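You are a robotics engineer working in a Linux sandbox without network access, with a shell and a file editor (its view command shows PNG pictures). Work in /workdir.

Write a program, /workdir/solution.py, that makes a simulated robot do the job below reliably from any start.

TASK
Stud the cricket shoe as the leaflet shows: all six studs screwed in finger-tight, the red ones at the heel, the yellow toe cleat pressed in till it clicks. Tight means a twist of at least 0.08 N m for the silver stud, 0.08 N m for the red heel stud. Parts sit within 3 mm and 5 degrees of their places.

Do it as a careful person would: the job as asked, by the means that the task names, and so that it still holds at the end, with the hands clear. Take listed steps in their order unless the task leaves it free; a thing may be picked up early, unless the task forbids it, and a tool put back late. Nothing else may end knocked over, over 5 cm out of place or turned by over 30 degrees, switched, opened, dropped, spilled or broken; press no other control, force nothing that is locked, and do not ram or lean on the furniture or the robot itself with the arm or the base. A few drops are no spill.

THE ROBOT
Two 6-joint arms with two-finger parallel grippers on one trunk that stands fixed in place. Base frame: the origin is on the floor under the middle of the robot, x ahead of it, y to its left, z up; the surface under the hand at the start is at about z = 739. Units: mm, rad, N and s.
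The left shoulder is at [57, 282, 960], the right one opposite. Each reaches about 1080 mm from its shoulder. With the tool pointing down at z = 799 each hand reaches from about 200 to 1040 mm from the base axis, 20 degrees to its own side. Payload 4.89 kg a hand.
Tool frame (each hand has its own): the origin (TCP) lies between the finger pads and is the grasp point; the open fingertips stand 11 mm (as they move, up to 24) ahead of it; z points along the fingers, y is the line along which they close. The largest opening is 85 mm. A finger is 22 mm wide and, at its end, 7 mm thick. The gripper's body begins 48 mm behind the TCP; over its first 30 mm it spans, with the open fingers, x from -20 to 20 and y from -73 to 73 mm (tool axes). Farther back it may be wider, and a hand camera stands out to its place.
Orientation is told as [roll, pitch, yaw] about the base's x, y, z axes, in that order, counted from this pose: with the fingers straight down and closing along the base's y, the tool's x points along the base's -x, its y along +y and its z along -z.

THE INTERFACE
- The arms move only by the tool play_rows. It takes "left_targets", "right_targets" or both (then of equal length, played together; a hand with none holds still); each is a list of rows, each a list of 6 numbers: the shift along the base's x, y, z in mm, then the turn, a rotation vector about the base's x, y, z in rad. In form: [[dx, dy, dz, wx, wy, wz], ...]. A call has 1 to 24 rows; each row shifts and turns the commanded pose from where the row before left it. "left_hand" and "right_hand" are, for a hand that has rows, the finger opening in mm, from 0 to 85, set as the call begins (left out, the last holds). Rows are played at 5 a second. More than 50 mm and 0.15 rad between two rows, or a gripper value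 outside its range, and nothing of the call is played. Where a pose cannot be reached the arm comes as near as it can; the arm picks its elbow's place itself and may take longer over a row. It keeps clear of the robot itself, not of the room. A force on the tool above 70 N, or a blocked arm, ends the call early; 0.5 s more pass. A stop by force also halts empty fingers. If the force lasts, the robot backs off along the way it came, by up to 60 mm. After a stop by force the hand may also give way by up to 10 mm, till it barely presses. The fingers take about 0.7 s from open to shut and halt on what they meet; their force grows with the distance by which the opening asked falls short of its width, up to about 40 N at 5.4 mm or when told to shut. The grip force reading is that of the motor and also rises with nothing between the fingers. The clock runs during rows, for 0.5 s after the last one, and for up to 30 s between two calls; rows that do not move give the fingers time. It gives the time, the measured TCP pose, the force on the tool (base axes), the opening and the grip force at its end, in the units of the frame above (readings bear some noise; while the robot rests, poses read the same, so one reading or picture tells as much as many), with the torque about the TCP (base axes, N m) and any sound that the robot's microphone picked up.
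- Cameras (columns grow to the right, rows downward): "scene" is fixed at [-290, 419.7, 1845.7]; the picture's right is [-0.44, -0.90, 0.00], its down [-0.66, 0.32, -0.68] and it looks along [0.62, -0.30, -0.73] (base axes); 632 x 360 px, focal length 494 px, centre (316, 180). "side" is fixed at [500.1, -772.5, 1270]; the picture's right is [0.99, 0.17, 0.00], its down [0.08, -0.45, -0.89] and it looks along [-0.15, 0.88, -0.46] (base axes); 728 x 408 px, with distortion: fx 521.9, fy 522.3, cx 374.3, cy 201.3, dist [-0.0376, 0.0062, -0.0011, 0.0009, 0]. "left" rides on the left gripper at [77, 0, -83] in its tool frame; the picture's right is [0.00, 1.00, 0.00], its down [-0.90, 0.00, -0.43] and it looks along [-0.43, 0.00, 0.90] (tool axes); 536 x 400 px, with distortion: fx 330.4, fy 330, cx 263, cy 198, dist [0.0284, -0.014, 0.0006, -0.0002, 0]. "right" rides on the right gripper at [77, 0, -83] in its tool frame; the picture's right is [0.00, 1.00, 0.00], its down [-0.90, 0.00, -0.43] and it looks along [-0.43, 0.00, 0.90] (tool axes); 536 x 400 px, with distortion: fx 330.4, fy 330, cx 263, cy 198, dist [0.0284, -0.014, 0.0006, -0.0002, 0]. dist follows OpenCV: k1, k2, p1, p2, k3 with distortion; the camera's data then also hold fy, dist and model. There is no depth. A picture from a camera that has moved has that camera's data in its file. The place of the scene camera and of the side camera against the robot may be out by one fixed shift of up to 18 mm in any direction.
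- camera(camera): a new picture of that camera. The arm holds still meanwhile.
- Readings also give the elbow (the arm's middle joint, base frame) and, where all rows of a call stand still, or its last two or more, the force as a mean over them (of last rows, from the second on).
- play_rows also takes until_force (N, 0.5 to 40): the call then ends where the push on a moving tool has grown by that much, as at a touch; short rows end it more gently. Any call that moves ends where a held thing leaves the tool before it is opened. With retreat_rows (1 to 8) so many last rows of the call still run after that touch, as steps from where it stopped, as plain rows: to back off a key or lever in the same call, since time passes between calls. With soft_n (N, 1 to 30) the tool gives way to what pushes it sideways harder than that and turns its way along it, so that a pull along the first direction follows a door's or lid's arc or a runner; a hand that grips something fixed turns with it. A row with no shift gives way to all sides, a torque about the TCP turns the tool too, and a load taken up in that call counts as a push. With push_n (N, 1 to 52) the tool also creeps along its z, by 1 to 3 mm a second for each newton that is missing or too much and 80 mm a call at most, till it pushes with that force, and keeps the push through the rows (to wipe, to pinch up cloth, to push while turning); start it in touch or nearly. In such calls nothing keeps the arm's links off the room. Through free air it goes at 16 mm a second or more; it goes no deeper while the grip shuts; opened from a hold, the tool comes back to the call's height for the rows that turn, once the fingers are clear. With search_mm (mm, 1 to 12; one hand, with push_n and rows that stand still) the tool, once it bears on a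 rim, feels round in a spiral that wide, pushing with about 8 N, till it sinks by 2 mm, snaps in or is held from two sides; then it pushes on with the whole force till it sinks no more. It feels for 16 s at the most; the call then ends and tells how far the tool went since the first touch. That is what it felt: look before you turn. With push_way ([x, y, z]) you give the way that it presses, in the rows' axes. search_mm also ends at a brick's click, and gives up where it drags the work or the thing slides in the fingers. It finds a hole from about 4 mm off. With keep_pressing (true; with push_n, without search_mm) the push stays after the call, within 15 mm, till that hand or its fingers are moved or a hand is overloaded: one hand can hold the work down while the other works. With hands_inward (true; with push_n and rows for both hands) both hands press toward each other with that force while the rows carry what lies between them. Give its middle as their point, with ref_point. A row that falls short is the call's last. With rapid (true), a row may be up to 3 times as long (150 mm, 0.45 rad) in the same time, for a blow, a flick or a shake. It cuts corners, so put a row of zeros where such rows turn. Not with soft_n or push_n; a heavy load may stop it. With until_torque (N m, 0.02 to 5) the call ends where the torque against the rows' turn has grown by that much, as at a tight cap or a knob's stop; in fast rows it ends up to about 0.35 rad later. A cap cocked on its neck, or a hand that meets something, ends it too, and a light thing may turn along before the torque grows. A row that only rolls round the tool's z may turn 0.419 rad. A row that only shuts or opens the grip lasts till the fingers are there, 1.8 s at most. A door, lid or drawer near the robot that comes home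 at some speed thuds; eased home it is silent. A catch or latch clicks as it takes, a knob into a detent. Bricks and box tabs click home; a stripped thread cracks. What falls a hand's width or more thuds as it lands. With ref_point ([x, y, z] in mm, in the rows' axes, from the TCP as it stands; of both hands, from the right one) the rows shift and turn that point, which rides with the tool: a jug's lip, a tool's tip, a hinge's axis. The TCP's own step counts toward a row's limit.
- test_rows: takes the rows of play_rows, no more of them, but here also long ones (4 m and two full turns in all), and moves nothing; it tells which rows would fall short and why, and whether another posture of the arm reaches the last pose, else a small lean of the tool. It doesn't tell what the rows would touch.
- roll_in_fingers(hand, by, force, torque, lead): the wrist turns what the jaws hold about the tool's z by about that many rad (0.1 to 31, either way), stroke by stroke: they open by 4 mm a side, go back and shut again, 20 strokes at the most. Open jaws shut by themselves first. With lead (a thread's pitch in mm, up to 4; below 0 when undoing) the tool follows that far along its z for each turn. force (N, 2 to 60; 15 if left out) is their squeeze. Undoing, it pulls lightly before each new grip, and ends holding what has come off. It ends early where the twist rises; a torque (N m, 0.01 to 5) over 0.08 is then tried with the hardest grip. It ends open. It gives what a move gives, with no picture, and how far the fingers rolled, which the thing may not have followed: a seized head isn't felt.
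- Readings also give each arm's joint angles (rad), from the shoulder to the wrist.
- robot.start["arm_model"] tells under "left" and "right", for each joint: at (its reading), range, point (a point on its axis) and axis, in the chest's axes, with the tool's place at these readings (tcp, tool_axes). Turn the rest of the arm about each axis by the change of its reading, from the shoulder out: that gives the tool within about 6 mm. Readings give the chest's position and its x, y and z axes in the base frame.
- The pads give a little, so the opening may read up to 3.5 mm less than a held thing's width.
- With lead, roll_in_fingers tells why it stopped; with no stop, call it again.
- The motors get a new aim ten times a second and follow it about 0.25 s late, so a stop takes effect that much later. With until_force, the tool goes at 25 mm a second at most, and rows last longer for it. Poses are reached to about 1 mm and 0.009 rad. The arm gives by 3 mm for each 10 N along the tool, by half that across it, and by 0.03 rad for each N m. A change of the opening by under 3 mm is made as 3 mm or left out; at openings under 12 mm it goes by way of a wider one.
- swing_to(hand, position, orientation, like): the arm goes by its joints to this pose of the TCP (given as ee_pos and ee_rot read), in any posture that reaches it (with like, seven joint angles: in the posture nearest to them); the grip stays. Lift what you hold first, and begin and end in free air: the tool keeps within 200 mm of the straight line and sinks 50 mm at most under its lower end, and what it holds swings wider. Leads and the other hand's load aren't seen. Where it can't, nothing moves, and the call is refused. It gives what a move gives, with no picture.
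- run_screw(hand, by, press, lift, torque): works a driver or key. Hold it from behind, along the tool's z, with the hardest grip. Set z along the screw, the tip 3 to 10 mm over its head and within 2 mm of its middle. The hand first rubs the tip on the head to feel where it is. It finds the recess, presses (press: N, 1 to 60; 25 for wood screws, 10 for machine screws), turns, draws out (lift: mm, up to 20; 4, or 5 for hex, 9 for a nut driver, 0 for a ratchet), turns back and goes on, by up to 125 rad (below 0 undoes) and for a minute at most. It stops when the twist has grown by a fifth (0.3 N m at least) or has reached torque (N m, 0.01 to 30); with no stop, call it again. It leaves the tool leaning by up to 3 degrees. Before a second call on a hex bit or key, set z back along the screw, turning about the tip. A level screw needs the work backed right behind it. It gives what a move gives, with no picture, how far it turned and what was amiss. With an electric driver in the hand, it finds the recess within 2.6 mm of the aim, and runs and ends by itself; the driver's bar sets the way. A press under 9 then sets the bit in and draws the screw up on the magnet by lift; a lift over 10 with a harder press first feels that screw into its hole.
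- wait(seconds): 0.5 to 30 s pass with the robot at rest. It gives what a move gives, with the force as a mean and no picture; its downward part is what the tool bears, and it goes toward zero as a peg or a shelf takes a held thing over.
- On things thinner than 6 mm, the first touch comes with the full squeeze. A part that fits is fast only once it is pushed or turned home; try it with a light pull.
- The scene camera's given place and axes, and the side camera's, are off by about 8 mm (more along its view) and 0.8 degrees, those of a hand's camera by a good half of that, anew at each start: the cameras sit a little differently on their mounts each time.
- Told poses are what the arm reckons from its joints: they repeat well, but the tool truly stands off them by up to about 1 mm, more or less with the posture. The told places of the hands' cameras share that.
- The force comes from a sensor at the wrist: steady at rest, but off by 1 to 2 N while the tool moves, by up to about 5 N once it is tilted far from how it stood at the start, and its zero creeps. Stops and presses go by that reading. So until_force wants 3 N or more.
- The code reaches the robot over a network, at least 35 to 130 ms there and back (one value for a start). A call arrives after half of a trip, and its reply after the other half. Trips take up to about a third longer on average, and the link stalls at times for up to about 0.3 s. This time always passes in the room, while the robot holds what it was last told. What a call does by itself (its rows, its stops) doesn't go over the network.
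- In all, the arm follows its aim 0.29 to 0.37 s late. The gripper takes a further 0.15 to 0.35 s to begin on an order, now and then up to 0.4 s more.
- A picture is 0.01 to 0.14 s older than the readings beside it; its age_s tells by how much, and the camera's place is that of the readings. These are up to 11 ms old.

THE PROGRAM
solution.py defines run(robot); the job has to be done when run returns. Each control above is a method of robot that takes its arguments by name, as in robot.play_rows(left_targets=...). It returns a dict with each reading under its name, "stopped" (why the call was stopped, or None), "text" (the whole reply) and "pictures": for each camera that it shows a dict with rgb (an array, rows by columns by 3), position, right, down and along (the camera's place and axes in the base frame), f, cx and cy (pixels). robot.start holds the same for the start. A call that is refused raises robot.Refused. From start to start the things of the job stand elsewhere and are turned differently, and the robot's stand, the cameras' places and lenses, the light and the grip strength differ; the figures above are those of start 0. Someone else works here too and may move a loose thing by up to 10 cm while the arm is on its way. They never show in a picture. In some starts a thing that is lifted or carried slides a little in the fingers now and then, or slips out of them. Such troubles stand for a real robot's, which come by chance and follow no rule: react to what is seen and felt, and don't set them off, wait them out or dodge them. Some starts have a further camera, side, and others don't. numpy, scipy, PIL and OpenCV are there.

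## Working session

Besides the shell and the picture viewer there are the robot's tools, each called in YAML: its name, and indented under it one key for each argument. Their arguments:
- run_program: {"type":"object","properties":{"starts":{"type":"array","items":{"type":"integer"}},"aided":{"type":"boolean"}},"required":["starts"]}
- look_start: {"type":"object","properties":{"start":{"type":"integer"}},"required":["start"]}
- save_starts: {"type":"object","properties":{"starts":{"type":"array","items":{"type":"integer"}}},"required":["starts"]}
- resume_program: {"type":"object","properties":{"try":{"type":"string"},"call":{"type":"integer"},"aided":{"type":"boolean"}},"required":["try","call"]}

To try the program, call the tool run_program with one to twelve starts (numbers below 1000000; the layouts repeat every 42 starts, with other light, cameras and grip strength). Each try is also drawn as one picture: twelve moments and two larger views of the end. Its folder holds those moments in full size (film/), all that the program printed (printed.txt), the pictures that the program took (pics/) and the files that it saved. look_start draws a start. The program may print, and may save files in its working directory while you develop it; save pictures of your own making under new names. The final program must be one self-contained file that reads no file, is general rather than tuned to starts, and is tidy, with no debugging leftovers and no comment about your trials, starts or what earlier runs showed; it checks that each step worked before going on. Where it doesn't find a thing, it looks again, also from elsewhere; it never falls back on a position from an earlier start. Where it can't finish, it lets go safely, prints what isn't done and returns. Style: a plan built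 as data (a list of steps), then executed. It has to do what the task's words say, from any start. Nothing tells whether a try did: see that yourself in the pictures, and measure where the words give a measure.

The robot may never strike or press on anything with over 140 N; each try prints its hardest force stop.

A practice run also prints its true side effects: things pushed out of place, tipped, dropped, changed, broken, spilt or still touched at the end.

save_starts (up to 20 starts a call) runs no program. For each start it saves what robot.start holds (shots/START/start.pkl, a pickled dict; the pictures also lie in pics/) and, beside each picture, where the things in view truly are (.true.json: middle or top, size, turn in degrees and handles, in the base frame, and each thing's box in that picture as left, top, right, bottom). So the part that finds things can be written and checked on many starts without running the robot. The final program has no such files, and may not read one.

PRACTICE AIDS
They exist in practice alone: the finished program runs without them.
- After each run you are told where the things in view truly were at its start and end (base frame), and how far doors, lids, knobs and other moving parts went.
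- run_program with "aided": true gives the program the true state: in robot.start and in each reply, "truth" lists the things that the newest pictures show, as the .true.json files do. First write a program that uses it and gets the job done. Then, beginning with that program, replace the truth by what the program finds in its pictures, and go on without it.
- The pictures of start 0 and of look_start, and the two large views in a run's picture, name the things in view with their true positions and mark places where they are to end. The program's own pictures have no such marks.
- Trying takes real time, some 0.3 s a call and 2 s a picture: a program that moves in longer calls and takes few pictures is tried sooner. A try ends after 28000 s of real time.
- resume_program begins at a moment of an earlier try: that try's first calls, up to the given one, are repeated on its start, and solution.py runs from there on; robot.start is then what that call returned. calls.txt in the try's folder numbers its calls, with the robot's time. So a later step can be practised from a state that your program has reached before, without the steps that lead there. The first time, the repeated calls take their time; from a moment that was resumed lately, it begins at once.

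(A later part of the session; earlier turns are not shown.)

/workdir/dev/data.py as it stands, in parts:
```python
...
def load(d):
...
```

```bash
cd /workdir && cat src/e_pose.py src/g_job.py dev/hooks.py dev/run1.py dev/build.sh dev/mock.py dev/data.py
```

```text
# ---------------------------------------------------------------- how a part lies

FLATS = heading(np.arange(3) * np.pi / 3)


def depth_in_part(shape, points):
    """How deep points of a part's frame lie inside it; below zero outside."""
    height, depth = points[..., 2] + WAIST, -np.inf
    for k, (low, high, low_radius, high_radius) in enumerate(shape.pieces):
        if shape.threaded and k == 2:
            side = low_radius * np.cos(np.pi / 6) - np.abs(points @ FLATS.T).max(axis=-1)
        else:
            side = np.interp(height, (low, high), (low_radius, high_radius)) - np.hypot(points[..., 0], points[..., 1])
        depth = np.maximum(depth, np.minimum(side, np.minimum(height - low, high - height) + 0.1))
    return depth


def part_edges(shape, sights):
    """Short pieces of the edges seen from directions in the part's frame: middles and spans."""
    ends = []
    beside = np.arctan2(sights[:, 1], sights[:, 0])[:, None] + (np.pi / 2, -np.pi / 2)
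    around = np.linspace(0, 2 * np.pi, 25) + np.zeros((len(sights), 1))
    rims = set()
    for k, (low, high, low_radius, high_radius) in enumerate(shape.pieces):
        six_sided = shape.threaded and k == 2
        rims |= {(low, low_radius, six_sided), (high, high_radius, six_sided)}
        t = np.linspace(0, 1, 2 + int((high - low) / 2))[:, None]
        lines = (heading(around[:, 2::4] if six_sided else beside)[:, :, None] * (low_radius + t * (high_radius - low_radius))
                 + UP * (low + t * (high - low)))
        ends.append([part.reshape(len(sights), -1, 3) for part in (lines[:, :, :-1], lines[:, :, 1:])])
    for height, radius, six_sided in sorted(rims):
        scale = np.cos(np.pi / 6) / np.cos(wrap(around, np.pi / 3)) if six_sided else np.ones_like(around)
        rim = (heading(around) * radius * scale[..., None] + UP * height)[:, ::1 if radius > 4 else 3]
        ends.append([rim[:, :-1], rim[:, 1:]])
    first, last = np.concatenate(ends, axis=2) - UP * WAIST
    middles = (first + last) / 2
    hidden = np.any([depth_in_part(shape, middles + sights[:, None] * far) > 0.15
                     for far in (0.7, 1.6, 3, 4.5, 6.5, 9, 12)], axis=0)
    return middles, (last - first) * ~hidden[..., None]


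def part_outline(kind):
    """Points on all edges of a part, in its frame."""
    return part_edges(SHAPES[kind], UP[None])[0][0]


def edge_directions(view, blur):
    """Per pixel, the direction across an edge as a doubled angle, with a length from 0 to 1."""
    planes = cv2.GaussianBlur(np.log(view.rgb + 25), (0, 0), 0.6)
    light = planes.mean(axis=2, keepdims=True)
    planes = np.dstack([light, 1.5 * cv2.GaussianBlur(planes - light, (0, 0), 0.8)])
    dx, dy = (cv2.Scharr(planes, cv2.CV_32F, *order) / 32 for order in ((1, 0), (0, 1)))
    power = (dx * dx + dy * dy).sum(axis=2)
    scale = 0.5 * power + 0.5 * cv2.dilate(power, np.ones((3, 3))) + 8 * np.median(power) + 1e-4
    field = np.dstack([(dx * dx - dy * dy).sum(axis=2), 2 * (dx * dy).sum(axis=2)]) / scale[..., None]
    return cv2.GaussianBlur(field, (0, 0), blur)


def outline_in(view, shape, frames):
    """For each frame, the part's edges in a picture: pixels, and doubled directions weighted by length."""
    sights = unit(np.einsum("ni,nij->nj", place_of(view.frame) - place_of(frames), frames[:, :3, :3]))
    middles, spans = part_edges(shape, sights)
    first, last = (view.project(apply(frames, middles + side * spans)) for side in (-0.5, 0.5))
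    span = (last - first) @ (1, 1j) * norm(place_of(view.frame) - place_of(frames[0])) / view.lens[0, 0]
    doubled = -span * span / (np.abs(span) + 1e-9)
    return np.float32(first + last) / 2, np.dstack([doubled.real, doubled.imag])


def agreement(views, fields, shape, frames):
    """How well the edges of a part at each of the frames agree with those in the views."""
    total = length = 0
    for view, field in zip(views, fields):
        pixels, weights = outline_in(view, shape, frames)
        total += dot(cv2.remap(field, pixels, None, cv2.INTER_LINEAR), weights).sum(axis=1)
        length += norm(weights).sum(axis=1)
    return total / np.sqrt(length * 150 * len(views))


def polish(views, fields, shape, frame, spread, rounds=7):
    """The best frame near a first guess, by a random search that narrows; and its score."""
    random, spread = np.random.default_rng(0), np.array(spread, float)
    for _ in range(rounds):
        steps = random.normal(size=(20, 6)) * spread
        steps = np.vstack([steps, -steps])
        scores = agreement(views, fields, shape, pose(place_of(frame) + steps[:, :3], turn(steps[:, 3:]) @ frame[:3, :3]))
        step = np.average(steps[np.argsort(scores)[-8:]], axis=0, weights=np.arange(1, 9))
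        frame = pose(place_of(frame) + step[:3], turn(step[3:]) @ frame[:3, :3])
        spread *= 0.8
    return frame, agreement(views, fields, shape, frame[None])[0]


def colour_overlap(views, part):
    """How well a coloured part's silhouettes and the patches of its colour cover each other."""
    shape, both, either = SHAPES[part.kind], 0, 1
    circle = heading(np.arange(18) * np.pi / 9)
    for view in views:
        sight = unit(part.centre - place_of(view.frame))
        screen = pose(part.centre, turn(swing(UP, -sight)))
        points = square(17, 0.25)
        outside = np.ones(points.shape[:2], np.uint8)
        for low, high, low_radius, high_radius in shape.pieces[int(shape.threaded):]:
            rims = np.vstack([circle * low_radius + UP * low, circle * high_radius + UP * high]) - UP * WAIST
            blot(outside, (within(screen, apply(part.frame, rims))[:, 1::-1] + 17) * 4)
        shown = view.sample(view.shows[part.kind], apply(screen, points))
        both, either = both + np.minimum(shown, 1 - outside).sum(), either + np.maximum(shown, 1 - outside).sum()
    return both / either


def meeting_point(views, pixels, guess):
    """Where the rays through one pixel of each view come closest, for many sets of pixels."""
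    matrix, vector = 1e-3 * np.eye(3), 1e-3 * guess
    for view, spots in zip(views, pixels):
        rays = view.rays(spots)
        across = np.eye(3) - rays[:, :, None] * rays[:, None]
        matrix, vector = matrix + across, vector + across @ place_of(view.frame)
    return np.linalg.solve(matrix, vector[..., None])[..., 0]


def fit_part(views, kind, guess, table_z):
    """The frame of a part that lies within a few mm of a guess, and how well it matches."""
    shape = SHAPES[kind]
    angles = [(yaw, tilt, spin) for tilt in np.r_[shape.resting_tilts, np.radians([18, 60, 78, 152])]
              for yaw in np.arange(0, 2 * np.pi if np.sin(tilt) > 0.1 else np.pi / 3, np.pi / 15)
              for spin in ((0, np.pi / 6) if shape.threaded and 0 < tilt < 1.2 else (0,))]
    frames = pose(guess, Rotation.from_euler("ZYZ", angles).as_matrix())
    shifts, spots = np.float32(grid(range(-12, 13), range(-12, 13))), []
    coarse, fine = ([edge_directions(view, blur) for view in views] for blur in (0.9, 0.4))
    for view, field in zip(views, coarse):
        best = [np.argmax(cv2.remap(field, pixels[shown] + shifts[:, None], None, cv2.INTER_NEAREST)
                          .reshape(len(shifts), -1) @ weights[shown].ravel())
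                for pixels, weights in zip(*outline_in(view, shape, frames)) for shown in [norm(weights) > 0]]
        spots.append(view.project(guess) + shifts[best])
    frames[:, :3, 3] = meeting_point(views, spots, guess)
    scores, results = agreement(views, coarse, shape, frames), []
    for _ in range(8):
        frame = frames[scores.argmax()]
        scores[frames[:, :3, 2] @ frame[:3, 2] > 0.96] = -1
        frame, score = polish(views, fine, shape, frame, (0.25, 0.25, 0.5, 0.06, 0.06, 0.06))
        unrest = np.abs(shape.resting_tilts - Part(kind, frame).tilt).min()
        gap = abs(apply(frame, part_outline(kind))[:, 2].min() - table_z)
        score *= 1 if kind == "silver" else colour_overlap(views, Part(kind, frame)) ** 3
        results.append((score * (1 - 0.07 * ramp(unrest, 0.06, 0.2) - 0.15 * ramp(gap, 1.2, 3)), frame))
    return polish(views, fine, shape, max(results, key=lambda result: result[0])[1], (0.12, 0.12, 0.3, 0.03, 0.03, 0.03))


# ---------------------------------------------------------------- the job

# Overviews of the table: what to look at and from where, in the shoe's frame.
OVERVIEWS = {
    "left": [((0, -140, 10), (0, -220, 430)), ((-240, -130, 10), (-240, -150, 430)),
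             ((-220, -110, 10), (-520, -110, 410))],
    "right": [((200, -90, 10), (480, -90, 410)), ((230, -90, 10), (230, -110, 430)),
              ((20, -130, 10), (40, -300, 420))],
}


class Job:
    def __init__(self, robot):
        self.body, self.world = Body(robot), World()
        self.arms = {side: Arm(self.body, self.world, side) for side in ("left", "right")}
        self.arm = self.arms["left"]
        self.overviews = []

    def use(self, arm):
        """Makes one arm the working one and gets the other out of its way."""
        for other in self.arms.values():
            if other is not arm:
                other.park()
        self.arm = arm
        return arm

    def find_shoe(self):
        """Looks for the shoe with a hand's camera, where other pictures hint at it and then all over."""
        hints = [spot_shoe(View(picture)) for picture in self.body.robot.start["pictures"].values()]
        places = [place_of(hint)[:2] for hint in hints if hint is not None][:1]
        for x, y in places + list(product((620, 850, 450), (0, -250, 250))):
            for arm in self.arms.values():
                tools, sight = arm.viewpoints(np.array([x, y, ROUGH_TABLE_Z + SOCKET_HEIGHT]), (380, 460))
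                if len(tools):
                    self.use(arm).travel(tools[np.argmin(arm.effort(tools) + 8 * sight[:, 2])])
                    self.world.shoe = spot_shoe(arm.look())
                    if self.world.shoe is not None:
                        return
        raise Trouble("the shoe is not to be seen")

    def calibrate_hand(self, side):
        """Views the sockets with the hand held in ways that differ as much as they can."""
        arm, world = self.use(self.arms[side]), self.world
        tools, sight = arm.viewpoints(place_of(world.shoe) + UP * SOCKET_HEIGHT, (280, 340, 420))
        if not len(tools):
            raise Trouble(f"the {side} hand cannot get a view of the shoe")
        distance = norm(place_of(tools @ CAMERA_MOUNT) - place_of(world.shoe) - UP * SOCKET_HEIGHT)
        views, novelty = [], np.full((3, len(tools)), [[1.6], [0.7], [0.6]])
        for _ in range(4):
            best = np.argmax((1, 2, 1.5) @ novelty - 0.08 * arm.effort(tools) - 2.5 * sight[:, 2] - distance / 300)
            arm.travel(tools[best])
            views.append(arm.look())
            novelty = np.minimum(novelty, [norm(tools[:, :3, 1] - tools[best, :3, 1]),
                                           norm(tools[:, :3, 2] - tools[best, :3, 2]), norm(sight - sight[best])])
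        arm.mount_error, arm.shoe = calibrate(views, world.shoe)
        world.shoe = arm.shoe
        return views

    def view_table(self, side):
        """Takes overviews of a hand's half of the table."""
        arm, views = self.use(self.arms[side]), []
        for spot, eye in apply(self.world.shoe, OVERVIEWS[side]):
            tools, sight = arm.viewpoints(spot, (420, 470, 530))
            if len(tools):
                across = np.abs(tools[:, :3, 1] @ self.world.shoe[:3, 0])
                cost = 0.1 * arm.effort(tools) - across + norm(place_of(tools @ CAMERA_MOUNT) - eye) / 80
                arm.travel(tools[np.argmin(cost)])
                views.append(arm.look())
        return views

    def close_views(self, arm, target, count=2):
        """Close views of a place, from directions that lie well apart."""
        tools, sight = arm.viewpoints(target, (165, 215, 280, 360), steepest=0.8)
        if not len(tools):
            raise Trouble(f"the {arm.side} hand cannot get a close view")
        cost = norm(place_of(tools @ CAMERA_MOUNT) - target) / 60 + 5 * sight[:, 2]
        views = []
        for _ in range(count):
            best = np.argmin(cost + 0.3 * arm.effort(tools))
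            arm.travel(tools[best])
            views.append(interpret(arm.look(), arm.table_colour, arm.shoe))
            cost = cost + 12 * np.maximum(0.5 - norm(sight - sight[best]), 0)
        return views

    def survey(self):
        world = self.world
        for side, arm in self.arms.items():
            views = self.calibrate_hand(side) + self.view_table(side)
            arm.table_colour = table_chroma(views, arm.shoe)
            self.overviews += [interpret(view, arm.table_colour, arm.shoe) for view in views]
        world.blocks = find_blocks(self.overviews, world.shoe)
        world.clutter, world.table_edge = map_clutter(self.overviews, world)
        world.parts = spot_parts(self.overviews, world)


# ---- development only
import pickle, time, sys
LOG = {"views": [], "notes": []}
def say(*a):
    with np.printoptions(precision=2, suppress=True, linewidth=200):
        with open("trace.txt", "a") as f: print(*a, file=f)
_call = Body.call
def _logged(self, control, **k):
    r = _call(self, control, **k)
    self.n = getattr(self, "n", 0) + 1
    if "truth" in r: self.truth = r["truth"]
    if control == "camera":
        LOG["views"].append(dict(n=self.n, side=k["camera"], picture=r["pictures"][k["camera"]], truth=r.get("truth"),
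                                 readings={a: b for a, b in self.readings.items() if a not in ("pictures", "truth", "text")}))
        say(self.n, "camera", k["camera"], "view", len(LOG["views"]) - 1)
    elif "left_ee_pos" in r:
        h = k.get("hand") or ("left" if "left_targets" in k else "right")
        extra = [l for l in r["text"].split("\n") if not l.startswith(("left_", "right_", "chest", "t:", "right joints", "left joints"))]
        f, names = sys._getframe(1), []
        while f and len(names) < 4: names.append(f.f_code.co_name); f = f.f_back
        say(self.n, r["t"], h[0], "<".join(names[1:]), len(k.get(h + "_targets", [])), r[h + "_ee_pos"], r[h + "_ee_rot"], "F", r[h + "_force"], "Tz", r[h + "_torque"][2], "w", r[h + "_gripper_width"], r[h + "_gripper_force"], *[e[:90] for e in extra])
    return r
Body.call = _logged
def dump(job):
    LOG["cal"] = {s: (a.mount_error, a.shoe) for s, a in job.arms.items()}
    LOG["truth0"] = job.body.robot.start.get("truth")
    pickle.dump(LOG, open("log.pkl", "wb"))
def run(robot):
    job=Job(robot); LOG['close']=[]
    try:
        job.find_shoe(); job.survey()
        w=job.world
        print(len(w.parts),'parts',len(w.blocks),'blocks')
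        for p in sorted(w.parts,key=lambda p:p.centre[1]):
            side='right' if within(w.shoe,p.centre)[0]>-20 else 'left'
            try:
                n=len(LOG['views']); job.close_views(job.use(job.arms[side]),p.centre,3); LOG['close'].append((p.kind,p.centre,n))
            except Trouble as e: print(e)
    finally: dump(job)
#!/bin/sh
# usage: build.sh [dev run file]
cd /workdir
cat src/[a-y]_*.py > dev/core.py
if [ -n "$1" ]; then cat dev/core.py dev/hooks.py "$@" > solution.py; else cat dev/core.py src/z_run.py > solution.py; fi
from data import *
import os
class Mock:
    class Refused(Exception): pass
    def __init__(s):
        s.T={'left':pose((390,500,1200),FINGERS_DOWN),'right':pose((390,-500,1200),FINGERS_DOWN)}; s.w={'left':85.,'right':85.}; s.rows=0; s.start=s.reply()
    def reply(s):
        r={'stopped':None,'text':''}
        for k,T in s.T.items():
            r[k+'_ee_pos']=place_of(T).copy(); r[k+'_ee_rot']=Rotation.from_matrix(T[:3,:3]@FINGERS_DOWN).as_euler('xyz'); r[k+'_gripper_width']=s.w[k]; r[k+'_force']=r[k+'_torque']=np.zeros(3)
        return r
    def play_rows(s,**k):
        for h in s.T:
            for r in k.get(h+'_targets',[]): s.T[h]=pose(place_of(s.T[h])+r[:3],turn(r[3:])@s.T[h][:3,:3]); s.rows+=1
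            s.w[h]=k.get(h+'_hand',s.w[h])
        return s.reply()
def mock_job(d,nv=15):
    import data; data.NV=nv
    L,V,w=surveyed(d); m=Mock(); job=Job(m); job.world.__dict__.update(w.__dict__); job.world.parts=spot_parts(V[:nv],w)
    for s,a in job.arms.items(): a.mount_error,a.shoe=L['cal'][s]
    return job,m,L,V
def put(job,m,side,T,w=85.):
    m.T[side]=T; m.w[side]=w; job.body.readings=m.reply()
import sys,pickle,time,json,glob; sys.path.insert(0,'/workdir/dev')
from core import *
np.set_printoptions(precision=2,suppress=True,linewidth=200)
NV=15
def load(d):
    L=pickle.load(open(d+'/log.pkl','rb'))
    V=[]
    for v in L['views']:
        w=View(v['picture'],None,v['readings'].get(v['side']+'_gripper_width'))
        w.frame=w.told@L['cal'][v['side']][0]; w.side=v['side']; w.truth=v['truth']; w.n=v['n']; w.readings=v['readings']
        r=v['readings']; s=v['side']
        w.tool=pose(r[s+'_ee_pos'],Rotation.from_euler('xyz',r[s+'_ee_rot']).as_matrix()@FINGERS_DOWN)
        V.append(w)
    return L,V
def save(im,name='a'):
    cv2.imwrite(f'/tmp/v/{name}.png',np.clip(im,0,255)[...,::-1].astype(np.uint8))
def tile(ims,c):
    ims=[np.asarray(i,np.float32) for i in ims]
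    h=max(i.shape[0] for i in ims); w=max(i.shape[1] for i in ims)
    out=np.zeros((h*((len(ims)+c-1)//c),w*c,3),np.float32)
    for k,i in enumerate(ims): out[k//c*h:k//c*h+i.shape[0],k%c*w:k%c*w+i.shape[1]]=i if i.ndim==3 else i[...,None]
    return out
def label(im,t,at=(3,12),col=(255,255,0)):
    u=np.ascontiguousarray(np.clip(im,0,255).astype(np.uint8)); cv2.putText(u,str(t),at,0,0.42,col,1); return u
def surveyed(d,clutter=True):
    L,V=load(d); w=World(); w.shoe=L['cal']['right'][1]
    for side in('left','right'):
        vs=[v for v in V[:NV] if v.side==side]; t=table_chroma(vs,w.shoe)
        for v in V:
            if v.side==side: interpret(v,t,w.shoe); v.table=t
    w.blocks=find_blocks(V[:NV],w.shoe)
    if clutter: w.clutter,w.table_edge=map_clutter(V[:NV],w)
    return L,V,w
def overlay(v,kind,f,text='',size=160,half=20):
    c=place_of(f); q=v.project(c); r=int(2*half*330/norm(place_of(v.frame)-c)); k=size/r
    im=cv2.resize(cv2.getRectSubPix(v.rgb,(r,r),tuple(map(float,q))),(size,size),interpolation=cv2.INTER_CUBIC)
    im=label(im*min(2.2,230/im.max()),text)
    px,w=outline_in(v,SHAPES[kind],f[None])
    for p in px[0][norm(w[0])>0]:
        x,y=np.rint((p-q)*k+size/2-.5).astype(int)
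        if 0<=x<size and 0<=y<size: im[y,x]=(0,255,255)
    return im
```

```bash
cd /workdir && ls; ls runs; ls runs/010_start0; cat dev/t_sur.py; cat shots/0/pics/000_scene.true.json | python3 -c "
import json,sys
d=json.load(sys.stdin)
print(type(d))
for t in (d if isinstance(d,list) else d.get('things',d)): print(json.dumps(t)[:330])"
```

```text
dev
pics
runs
shots
solution.py
src
start0
003_start4
004_start0
005_start0
005_start25
006_start0
006_start32
007_start0
008_start0
008_start13
008_start17
008_start25
009_start0
009_start11
009_start13
009_start15
009_start17
009_start20
009_start25
009_start3
009_start31
009_start35
009_start5
009_start7
010_start0
010_start10
010_start13
010_start25
010_start27
010_start3
010_start31
010_start7
010_start8
010_start9
calls.txt
film
film.png
log.pkl
pics
printed.txt
solution.py
trace.txt
from data import *
ims=[]
for d in sys.argv[1:]:
    t=time.time(); L,V,w=surveyed(d)
    tr={x['name']:x for v in V for x in v.truth}
    C=[(v,p.kind,p.centre) for v,p in part_like_spots(V[:NV],w,.27) if within(w.table_edge,p.centre)[1]>0]; out=[]; false=[]
    T=L['truth0'][:7]; used=set()
    for x in T:
        m=[(norm((c[2]-x['centre'])[:2]),k) for k,c in enumerate(C) if c[1]==x['name'].split()[0]]
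        e,k=min(m); out.append('%.2f/%.0f'%(C[k][0],e) if e<15 else 'MISS'); used.add(k)
    false=['%s%.2f@%d,%d'%(c[1][0],c[0],*within(w.shoe,c[2])[:2]) for k,c in enumerate(C) if k not in used and w.clutter(within(w.shoe,c[2])*(1,1,0))>14]
    print(d[-7:],round(time.time()-t,1),*out,'| false',*false)
    F=w.clutter.table==0; H=(F*(np.arange(F.shape[2])+1)*8).max(2)
    im=cv2.applyColorMap((H*255/280).astype(np.uint8),cv2.COLORMAP_TURBO)[...,::-1].copy(); im[H==0]=0
    im=cv2.resize(im.transpose(1,0,2)[::-1],None,fx=3,fy=3,interpolation=0)
    def px(p): q=(p-w.clutter.corner)/8; return int(q[0]*3+1),int((109-q[1])*3+1)
    for s in SOCKET_POINTS: cv2.circle(im,px(s),3,(255,255,255),1)
    for x in L['truth0'][:7]: cv2.circle(im,px(within(w.shoe,np.array(x['centre']))),2,(255,0,255),-1)
    for x in tr.values():
        if x['size'][0]>25:
            c=within(w.shoe,apply(yawed(x['centre'],np.radians(x['yaw'])),np.array([(-1,-1,0),(1,-1,0),(1,1,0),(-1,1,0)])*np.array(x['size'])/2))
            cv2.polylines(im,[np.array([px(p) for p in c])],True,(255,255,255),1); cv2.putText(im,str(int(x['size'][2])),px(c.mean(0)),0,.3,(255,255,255))
    ims.append(label(im,d[-7:]))
save(tile(ims,4))
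<class 'dict'>
{"name": "silver stud", "centre": [314.0, 106.0, 749.0], "size": [18.0, 18.0, 20.0], "yaw": 20.0, "tilt": 0, "foot_top_z": [739.0, 758.0], "box": [314, 271, 321, 278]}
{"name": "silver stud", "centre": [422.0, -49.0, 749.0], "size": [18.0, 18.0, 20.0], "yaw": -107.0, "tilt": 0, "foot_top_z": [739.0, 758.0], "box": [347, 220, 353, 227]}
{"name": "silver stud", "centre": [331.0, -182.0, 749.0], "size": [18.0, 18.0, 20.0], "yaw": -40.0, "tilt": 0, "foot_top_z": [739.0, 758.0], "box": [405, 226, 412, 234]}
{"name": "silver stud", "centre": [449.0, -242.0, 749.0], "size": [18.0, 18.0, 20.0], "yaw": 22.0, "tilt": 0, "foot_top_z": [739.0, 758.0], "box": [400, 191, 406, 197]}
{"name": "red heel stud", "centre": [434.0, 59.0, 747.0], "size": [18.0, 18.0, 24.0], "yaw": -39.0, "tilt": 99, "foot_top_z": [736.0, 757.0], "box": [310, 230, 317, 238]}
{"name": "red heel stud", "centre": [456.0, -185.0, 747.0], "size": [18.0, 18.0, 24.0], "yaw": 73.0, "tilt": 99, "foot_top_z": [736.0, 757.0], "box": [381, 196, 390, 202]}
{"name": "yellow toe cleat", "centre": [451.0, 18.0, 746.0], "size": [15.0, 15.0, 18.0], "yaw": -40.0, "tilt": 90, "foot_top_z": [739.0, 754.0]}
{"name": "long air duct", "centre": [565.0, 345.0, 799.0], "size": [33.0, 45.0, 121.0], "yaw": -82.0, "tilt": 0, "foot_top_z": [739.0, 860.0], "box": [188, 229, 206, 244]}
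{"name": "short air duct", "centre": [571.0, 275.0, 772.0], "size": [33.0, 45.0, 66.0], "yaw": -82.0, "tilt": 0, "foot_top_z": [739.0, 805.0], "box": [216, 222, 229, 234]}
{"name": "orange nozzle", "centre": [438.0, 340.0, 783.0], "size": [33.0, 68.0, 88.0], "yaw": -87.0, "tilt": 0, "foot_top_z": [739.0, 827.0], "box": [201, 250, 222, 277]}
{"name": "boot warmer leaflet", "centre": [749.0, 531.0, 872.0], "size": [420.0, 193.0, 265.0], "yaw": -85.0, "tilt": 0, "foot_top_z": [739.0, 1004.0], "box": [0, 112, 169, 269]}
{"name": "stud leaflet", "centre": [770.0, 27.0, 872.0], "size": [420.0, 193.0, 265.0], "yaw": -72.0, "tilt": 0, "foot_top_z": [739.0, 1004.0], "box": [197, 51, 343, 154]}
{"name": "orange nozzle", "centre": [399.0, 261.0, 783.0], "size": [33.0, 68.0, 88.0], "yaw": -87.0, "tilt": 0, "foot_top_z": [739.0, 827.0], "box": [236, 251, 252, 277]}
{"name": "long stud block", "centre": [391.0, -161.0, 748.0], "size": [175.0, 44.0, 18.0], "yaw": -85.0, "tilt": 0, "foot_top_z": [739.0, 757.0], "box": [360, 199, 420, 237]}
{"name": "black riser", "centre": [478.0, -365.0, 760.0], "size": [30.0, 44.0, 43.0], "yaw": -81.0, "tilt": 0, "foot_top_z": [739.0, 782.0], "box": [423, 161, 442, 183]}
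{"name": "dark side brush", "centre": [601.0, -390.0, 755.0], "size": [56.0, 120.0, 32.0], "yaw": -85.0, "tilt": 0, "foot_top_z": [739.0, 771.0], "box": [397, 130, 434, 163]}
```

View /workdir/start0/pics/000_side.png

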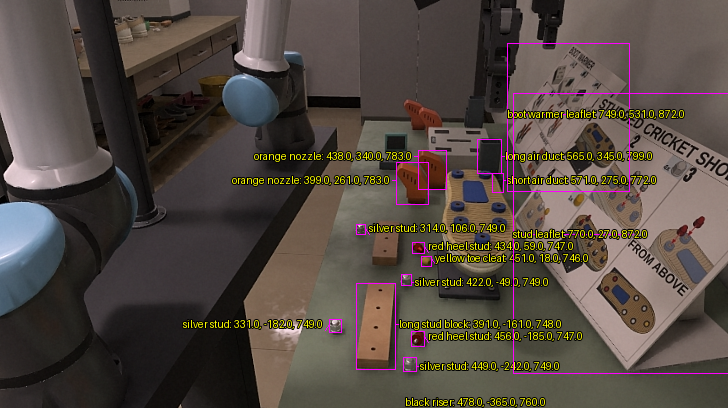

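```bash
cd /workdir && for d in runs/005_start0 runs/006_start0 runs/007_start0; do echo == $d; wc -l $d/printed.txt; done; tail -n 45 runs/007_start0/solution.py | cut -c1-220; cut -c1-260 runs/007_start0/printed.txt | head -70
```

```text
== runs/005_start0
26 runs/005_start0/printed.txt
== runs/006_start0
65 runs/006_start0/printed.txt
== runs/007_start0
24 runs/007_start0/printed.txt
        return o
    def look(s,h,target,dist,R):
        al=R@np.array([-0.43,0,0.903]); c=np.array(target,float)-al*dist
        s.move(h,c-R@np.array([77,0,-83.]),R)
        return s.call('camera',camera=h)

def ik(h,p,R):
    """returns q0,q1,q3,q4,q5,q6, slack"""
    s=1 if h=='right' else -1
    M=np.diag([1,s,1.]); p=M@np.array(p,float); x=M@R[:,0]; z=M@R[:,2]
    W=p-242*z-np.array([60,-420,960.])
    r=np.hypot(W[0],W[1])
    if r<140: return None
    q0=np.arctan2(W[1],W[0])-np.arcsin(134/r)
    e=np.array([np.cos(q0),np.sin(q0),0]); n=np.array([-np.sin(q0),np.cos(q0),0])
    c=np.cross(z,n); sn=np.linalg.norm(c); c/=sn
    q5=np.arctan2(sn,z@n)
    a=W@e-100*(c@e); b=W[2]-100*c[2]; d=np.hypot(a,b)
    cc=(d*d-425**2-392**2)/(2*425*392)
    if abs(cc)>1: return None
    q3=np.arccos(cc); q1=np.arctan2(a,b)-np.arctan2(392*np.sin(q3),425+392*cc)
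    q4=q1+q3-np.arctan2(-c[2],c@e)
    q6=np.arctan2(np.cross(-c,x)@z,-c@x)
    return np.array([q0,q1,q3,q4,q5,q6]),817-d

def camR(p): return np.array([p['right'],p['down'],p['along']],float).T
def Kd(p): return np.array([[p['f'],0,p['cx']],[0,p.get('fy',p['f']),p['cy']],[0,0,1.]]),np.array(p.get('dist',[0]*5),float)
def proj(p,X):
    Y=(np.asarray(X,float).reshape(-1,3)-p['position'])@camR(p)
    K,D=Kd(p); return cv2.projectPoints(Y,np.zeros(3),np.zeros(3),K,D)[0].reshape(-1,2)

def show(o,h='right',tag=''):
    extra=[l for l in o['text'].split('\n') if not l.startswith(('left_','right_','chest','t:','right joints','left joints'))]
    print(tag,o['t'],o[h+'_ee_pos'],o[h+'_ee_rot'],'F',o[h+'_force'],'T',o[h+'_torque'],'w',o[h+'_gripper_width'],o[h+'_gripper_force'],o['stopped'],extra)
def run(robot):
    b=Bot(robot); h='right'
    def tr(o,k=2): t=o['truth'][k]; print('   ',t['centre'],t['yaw'],t['tilt'],t['foot_top_z'])
    for i in range(2):
        o=b.call('roll_in_fingers',hand=h,by=10,lead=0.8,torque=0.12); show(o,tag='roll'); tr(o)
    print([k for k in o if not k.startswith(('left','right'))])
    o=b.call('play_rows',right_targets=[[0]*6],right_hand=0); show(o); tr(o)
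    for i in range(3):
        o=b.call('wait',seconds=.5); print(o['right_torque'])
    for i in range(7):
        o=b.call('play_rows',right_targets=[[0,0,0,0,0,-.03]]+[[0]*6]*2); print(o['right_ee_rot'],o['right_torque'],o['right_gripper_width'],o['text'].split('\n')[-1][:60]); tr(o)
roll 191.1 [498.5, -68.8, 941.1] [-0.016, 0.007, 1.124] F [0.2, 0.5, -0.2] T [-0.1, 0.02, 0.02] w 22.4 0.1 the twist at the wrist rose to the torque asked for ['fingers rolled: 0.663', 'strokes: 2', 'stopped: the twist at the wrist rose to the torque asked for
    [499.0, -69.0, 915.0] -26.0 0 [906.0, 925.0]
roll 203.5 [498.6, -68.9, 941.1] [-0.012, 0.009, 1.066] F [-0.2, 0.8, 0.1] T [-0.11, -0.05, 0.01] w 22.4 0.1 the twist at the wrist rose to the torque asked for ['fingers rolled: 0.017', 'strokes: 2', 'stopped: the twist at the wrist rose to the torque asked f
    [499.0, -69.0, 915.0] -29.0 0 [906.0, 925.0]
['stopped', 'text', 't', 'chest position', 'chest axes', 'fingers rolled', 'strokes', 'truth', 'pictures']
 204.9 [498.6, -68.9, 941.2] [-0.014, 0.009, 1.067] F [0.1, 0.4, -0.2] T [-0.08, -0.02, 0.0] w 14.8 40.1 None []
    [499.0, -69.0, 915.0] -29.0 0 [906.0, 925.0]
[-0.12, -0.02, -0.02]
[-0.05, -0.01, -0.01]
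[-0.14, 0.0, -0.02]
[-0.012, 0.009, 1.042] [-0.09, 0.03, 0.09] 14.8 chest axes: [[1.0, 0.0, 0.0], [0.0, 1.0, 0.0], [0.0, 0.0, 1.
    [499.0, -69.0, 915.0] -30.0 0 [906.0, 925.0]
[-0.012, 0.009, 1.012] [-0.11, 0.0, 0.22] 14.8 chest axes: [[1.0, 0.0, 0.0], [0.0, 1.0, 0.0], [0.0, 0.0, 1.
    [499.0, -69.0, 915.0] -30.0 0 [906.0, 925.0]
[-0.011, 0.009, 0.986] [-0.03, 0.01, 0.34] 15.1 chest axes: [[1.0, 0.0, 0.0], [0.0, 1.0, 0.0], [0.0, 0.0, 1.
    [499.0, -69.0, 915.0] -30.0 0 [906.0, 925.0]
[-0.01, 0.008, 0.962] [-0.02, 0.06, 0.39] 15.1 chest axes: [[1.0, 0.0, 0.0], [0.0, 1.0, 0.0], [0.0, 0.0, 1.
    [499.0, -69.0, 915.0] -30.0 0 [906.0, 925.0]
[-0.01, 0.008, 0.927] [-0.1, 0.06, 0.37] 15.6 chest axes: [[1.0, 0.0, 0.0], [0.0, 1.0, 0.0], [0.0, 0.0, 1.
    [499.0, -69.0, 915.0] -30.0 0 [906.0, 925.0]
[-0.01, 0.009, 0.897] [-0.03, 0.09, 0.39] 15.6 chest axes: [[1.0, 0.0, 0.0], [0.0, 1.0, 0.0], [0.0, 0.0, 1.
    [499.0, -69.0, 915.0] -30.0 0 [906.0, 925.0]
[-0.01, 0.009, 0.871] [-0.05, 0.01, 0.31] 16.1 chest axes: [[1.0, 0.0, 0.0], [0.0, 1.0, 0.0], [0.0, 0.0, 1.
    [499.0, -69.0, 915.0] -30.0 0 [906.0, 925.0]
```

```bash
cd /workdir && sed -n '/^def run/,$p' runs/006_start0/solution.py | cut -c1-200; cut -c1-230 runs/006_start0/printed.txt | head -48
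```

```text
def run(robot):
    b=Bot(robot)
    t=robot.start['truth']
    log=[]
    def snap(h,k=None):
        o=b.call('camera',camera=h); log.append((h,{k:v for k,v in b.last.items() if k!='pictures'},o['pictures'][h],o['truth']))
        if k is not None: print('   ',o['truth'][k])
    b.move('left',[450,450,1150])
    if t[0]['centre'][0]>350:
        for k in (2,6,5,3):
            c=np.array(t[k]['centre']); 
            for pit,yaw in ((.44,0),(-.5,0)):
                if k in(5,3) and pit>0: yaw=-1.57
                R=rpy2R([0,pit,yaw]); 
                p=c-R[:,2]*26+[0,0,25]
                b.move('right',p+[0,0,200],R,hand=85); b.move('right',p,R); snap('right'); b.move('right',p+[0,0,200],R)
    else:
        h='right'; R=rpy2R([0,0,0]); c=np.array([331,-182,739+6+24.3])
        b.move(h,c+[0,0,200],R,hand=30); show(b.move(h,c+[0,0,25],R)); show(b.move(h,c,R)); snap(h,2)
        show(b.call('play_rows',right_targets=[[0]*6],right_hand=0)); snap(h,2)
        b.move(h,c+[0,0,210],R)
        S=np.array([499.06,-69.3,910.9+6+24.3])
        b.move(h,S+[0,0,30],R); show(b.move(h,S+[0,0,3],R)); show(b.move(h,S+[0,0,3],R)); snap(h,2)
        show(b.call('play_rows',right_targets=[[0,0,-1,0,0,0]]*12,until_force=4),tag='touch'); snap(h,2)
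        for i in range(3):
            o=b.call('roll_in_fingers',hand=h,by=6.28,lead=1.0,torque=0.12); show(o,tag='roll'); snap(h,2)
        print(o['text'])
        o=b.call('roll_in_fingers',hand=h,by=25,lead=1.0,torque=0.12); show(o,tag='roll'); snap(h,2)
        print(o['text'],o.keys())
        b.move(h,S+[0,0,30]); snap(h,2)
    pickle.dump(log,open('log.pkl','wb'))
 5.5 [330.8, -182.4, 795.0] [0.0, 0.005, 0.0] F [0.2, 0.6, 0.4] T [-0.08, 0.02, 0.03] w 29.9 0.1 None []
 6.5 [331.5, -181.2, 768.9] [-0.003, -0.005, 0.0] F [0.2, 0.4, 0.5] T [-0.05, 0.03, 0.0] w 29.9 0.0 None []
    {'name': 'silver stud', 'centre': [331.0, -182.0, 749.0], 'size': [18.0, 18.0, 20.0], 'yaw': -40.0, 'tilt': 0, 'foot_top_z': [739.0, 758.0]}
 8.1 [331.3, -181.3, 770.4] [-0.003, -0.005, 0.0] F [-0.7, 0.1, 4.4] T [-0.03, 0.05, -0.01] w 14.8 39.6 None []
    {'name': 'silver stud', 'centre': [331.0, -181.0, 749.0], 'size': [18.0, 18.0, 20.0], 'yaw': -30.0, 'tilt': 2, 'foot_top_z': [739.0, 759.0]}
 12.9 [499.0, -69.4, 945.7] [0.003, 0.0, 0.0] F [0.0, 0.7, 0.0] T [-0.1, -0.01, 0.03] w 14.8 40.0 None []
 13.8 [499.1, -69.4, 943.6] [0.003, 0.0, 0.0] F [0.6, 0.8, 0.5] T [-0.01, -0.02, 0.02] w 14.8 39.3 None []
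    {'name': 'silver stud', 'centre': [499.0, -69.0, 920.0], 'size': [18.0, 18.0, 20.0], 'yaw': -30.0, 'tilt': 0, 'foot_top_z': [910.0, 930.0]}
touch 15.4 [499.1, -69.4, 943.6] [0.003, 0.0, 0.0] F [0.0, 0.2, 0.8] T [-0.02, -0.01, 0.02] w 14.8 40.0 stopped in row 4 (right hand): the force on the tool changed by as much as was asked; the commanded pose now lies on the row's
    {'name': 'silver stud', 'centre': [499.0, -69.0, 920.0], 'size': [18.0, 18.0, 20.0], 'yaw': -30.0, 'tilt': 0, 'foot_top_z': [910.0, 930.0]}
roll 44.5 [499.1, -69.2, 943.2] [-0.005, -0.008, 0.005] F [0.1, 0.6, -0.1] T [-0.11, 0.01, 0.03] w 22.4 0.1 None ['fingers rolled: 6.283', 'strokes: 4']
    {'name': 'silver stud', 'centre': [499.0, -69.0, 919.0], 'size': [18.0, 18.0, 20.0], 'yaw': -30.0, 'tilt': 0, 'foot_top_z': [910.0, 929.0]}
roll 74.0 [499.1, -69.1, 942.9] [-0.011, -0.01, 0.009] F [0.2, -0.1, 0.4] T [0.01, 0.01, 0.02] w 22.4 0.1 None ['fingers rolled: 6.283', 'strokes: 4']
    {'name': 'silver stud', 'centre': [499.0, -69.0, 919.0], 'size': [18.0, 18.0, 20.0], 'yaw': -29.0, 'tilt': 0, 'foot_top_z': [909.0, 928.0]}
roll 103.5 [499.2, -68.9, 942.4] [-0.012, -0.005, 0.011] F [0.3, 0.1, 0.3] T [-0.05, 0.04, 0.02] w 22.4 0.0 None ['fingers rolled: 6.283', 'strokes: 4']
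    {'name': 'silver stud', 'centre': [499.0, -69.0, 918.0], 'size': [18.0, 18.0, 20.0], 'yaw': -29.0, 'tilt': 0, 'foot_top_z': [908.0, 928.0]}
t: 103.5
left_ee_pos: [450.1, 449.6, 1150.1]
left_ee_rot: [0.0, 0.002, 0.0]
left_force: [0.2, -0.1, 0.2]
left_mean force: [0.2, -0.11, 0.32]
left_torque: [0.01, 0.04, -0.02]
left_gripper_width: 85.3
left_gripper_force: 0.1
left_joint angles: [-0.424, -0.295, 0.0, 1.799, 1.504, 1.573, -0.424]
left_elbow: [-48.9, 362.9, 1366.9]
right_ee_pos: [499.2, -68.9, 942.4]
right_ee_rot: [-0.012, -0.005, 0.011]
right_force: [0.3, 0.1, 0.3]
right_mean force: [0.37, 0.18, 0.16]
right_torque: [-0.05, 0.04, 0.02]
right_gripper_width: 22.4
right_gripper_force: 0.0
right_joint angles: [0.44, 0.244, 0.0, 1.826, 2.07, 1.585, 0.429]
right_elbow: [149.9, -370.0, 1372.0]
chest position: [-0.1, 0.0, 960.0]
chest axes: [[1.0, 0.0, 0.0], [0.0, 1.0, 0.0], [0.0, 0.0, 1.0]]
fingers rolled: 6.283
strokes: 4
roll 168.5 [498.4, -69.3, 940.5] [0.017, -0.009, -2.256] F [0.4, 0.4, 0.2] T [-0.05, 0.06, 0.02] w 22.4 0.0 None ['fingers rolled: 17.977', 'strokes: 7']
    {'name': 'silver stud', 'centre': [499.0, -69.0, 915.0], 'size': [18.0, 18.0, 20.0], 'yaw': 21.0, 'tilt': 0, 'foot_top_z': [906.0, 925.0]}
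t: 168.5
left_ee_pos: [450.1, 449.5, 1150.1]
left_ee_rot: [0.0, 0.002, 0.0]
left_force: [0.1, -0.1, 0.5]
left_mean force: [0.15, 0.0, 0.49]
left_torque: [0.02, 0.02, -0.01]
left_gripper_width: 85.3
```

```bash
cd /workdir && grep -m1 "^touch" runs/006_start0/printed.txt | cut -c100-700; sed -n 1,30p runs/006_start0/solution.py | cut -c1-200; head -30 runs/010_start0/trace.txt | cut -c1-170
```

```text
40.0 stopped in row 4 (right hand): the force on the tool changed by as much as was asked; the commanded pose now lies on the row's line, as far along as the tool got ["stopped in row 4 (right hand): the force on the tool changed by as much as was asked; the commanded pose now lies on the row's line, as far along as the tool got"]
import numpy as np, cv2, math, pickle
from scipy.spatial.transform import Rotation as Rot
R0=np.diag([-1.,1,-1])
def rpy2R(r): return Rot.from_euler('xyz',r).as_matrix()@R0
def R2rpy(R): return Rot.from_matrix(R@R0.T).as_euler('xyz')
def rv(v): return Rot.from_rotvec(v).as_matrix()
class Bot:
    def __init__(s,robot):
        s.r=robot; s.last=robot.start
    def pose(s,h): return np.array(s.last[h+'_ee_pos']),rpy2R(s.last[h+'_ee_rot'])
    def call(s,name,**k):
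        o=getattr(s.r,name)(**k)
        if 'left_ee_pos' in o: s.last=o
        return o
    def move(s,h,p,R=None,step=45,turn=0.14,hand=None,**k):
        p0,Rc=s.pose(h)
        if R is None: R=Rc
        d=np.array(p,float)-p0; w=Rot.from_matrix(R@Rc.T).as_rotvec()
        n=max(1,int(np.ceil(max(np.linalg.norm(d)/step,np.linalg.norm(w)/turn))))
        rows=[list(np.r_[d,w]/n)]*n
        while rows:
            a={h+'_targets':rows[:24]}; rows=rows[24:]
            if hand is not None: a[h+'_hand']=hand
            o=s.call('play_rows',**a,**k)
            if o['stopped']: print('stopped',o['stopped']); break
        return o
    def look(s,h,target,dist,R):
        al=R@np.array([-0.43,0,0.903]); c=np.array(target,float)-al*dist
        s.move(h,c-R@np.array([77,0,-83.]),R)
        return s.call('camera',camera=h)
1 3.2 r travel<park<use 10 [389.7, -500.3, 1200.0] [0.002, 0.0, 0.0] F [0.4, 0.6, -0.5] Tz 0.0 w 85.3 0.2
2 5.8 l travel<find_shoe<run 9 [569.8, -18.0, 1185.0] [-0.072, 0.38, 0.499] F [0.0, -0.1, -0.5] Tz -0.01 w 85.3 0.1
3 camera left view 0
4 7.6 l travel<calibrate_hand<survey 4 [548.3, -42.9, 1090.3] [0.002, 0.272, 0.52] F [0.2, -0.7, -0.7] Tz -0.05 w 85.3 0.1
5 camera left view 1
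6 12.0 l travel<calibrate_hand<survey 17 [440.0, -103.9, 1066.4] [0.511, 0.297, -1.407] F [-0.1, 0.2, 2.4] Tz -0.02 w 85.3 0.0
7 camera left view 2
8 17.7 l travel<calibrate_hand<survey 24 [442.4, 52.5, 1078.5] [-0.473, 0.562, 1.442] F [0.1, 0.5, 0.8] Tz -0.03 w 85.3 0.1
9 20.1 l travel<calibrate_hand<survey 8 [461.4, 46.1, 1046.5] [0.002, 0.838, 2.101] F [0.3, 1.0, 1.0] Tz -0.07 w 85.3 0.1
10 camera left view 3
11 23.3 l travel<calibrate_hand<survey 11 [649.6, 59.4, 1078.1] [0.735, 0.593, 1.918] F [1.0, -1.0, -0.9] Tz -0.14 w 85.3 0.1
12 camera left view 4
13 27.7 l travel<view_table<survey 15 [341.4, -69.2, 1065.7] [-0.001, 0.063, -0.005] F [0.4, -0.5, 0.2] Tz -0.01 w 85.3 0.1
14 camera left view 5
15 30.1 l travel<view_table<survey 7 [399.3, 170.6, 1067.2] [0.003, 0.262, 0.002] F [0.1, -1.0, -0.2] Tz -0.07 w 85.3 0.1
16 camera left view 6
17 33.0 l travel<view_table<survey 9 [446.7, 425.0, 1076.6] [-0.726, 0.262, -0.227] F [1.0, -0.5, -0.5] Tz -0.13 w 85.3 0.0
18 camera left view 7
19 35.4 l travel<park<use 7 [390.1, 500.4, 1199.9] [-0.002, 0.002, -0.002] F [0.3, -0.5, -0.4] Tz -0.02 w 85.3 0.1
20 38.6 r travel<calibrate_hand<survey 12 [558.9, -94.2, 1086.9] [0.08, 0.342, -0.496] F [1.1, 1.0, -0.5] Tz 0.09 w 85.3 0.0
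21 camera right view 8
22 43.6 r travel<calibrate_hand<survey 20 [529.2, 63.4, 1045.8] [0.002, 0.838, 1.564] F [-2.3, 0.8, 0.5] Tz 0.27 w 85.3 0.1
23 camera right view 9
24 48.2 r travel<calibrate_hand<survey 18 [405.1, -59.8, 1045.7] [-0.002, 0.836, -3.133] F [-0.1, 0.5, 2.6] Tz -0.1 w 85.3 0.1
25 camera right view 10
26 54.1 r travel<calibrate_hand<survey 24 [412.3, -179.0, 1087.2] [0.351, -0.716, 0.307] F [2.1, 2.0, 1.5] Tz -0.03 w 85.3 0.1
27 58.7 r travel<calibrate_hand<survey 19 [457.4, -225.1, 1066.3] [0.543, 0.895, -1.243] F [2.3, 2.6, 0.2] Tz 0.13 w 85.3 0.2
28 camera right view 11
29 63.2 r travel<view_table<survey 16 [407.6, -437.7, 1072.1] [-0.515, 0.305, 2.976] F [1.7, 1.3, 0.5] Tz 0.03 w 85.3 0.1
30 camera right view 12
```

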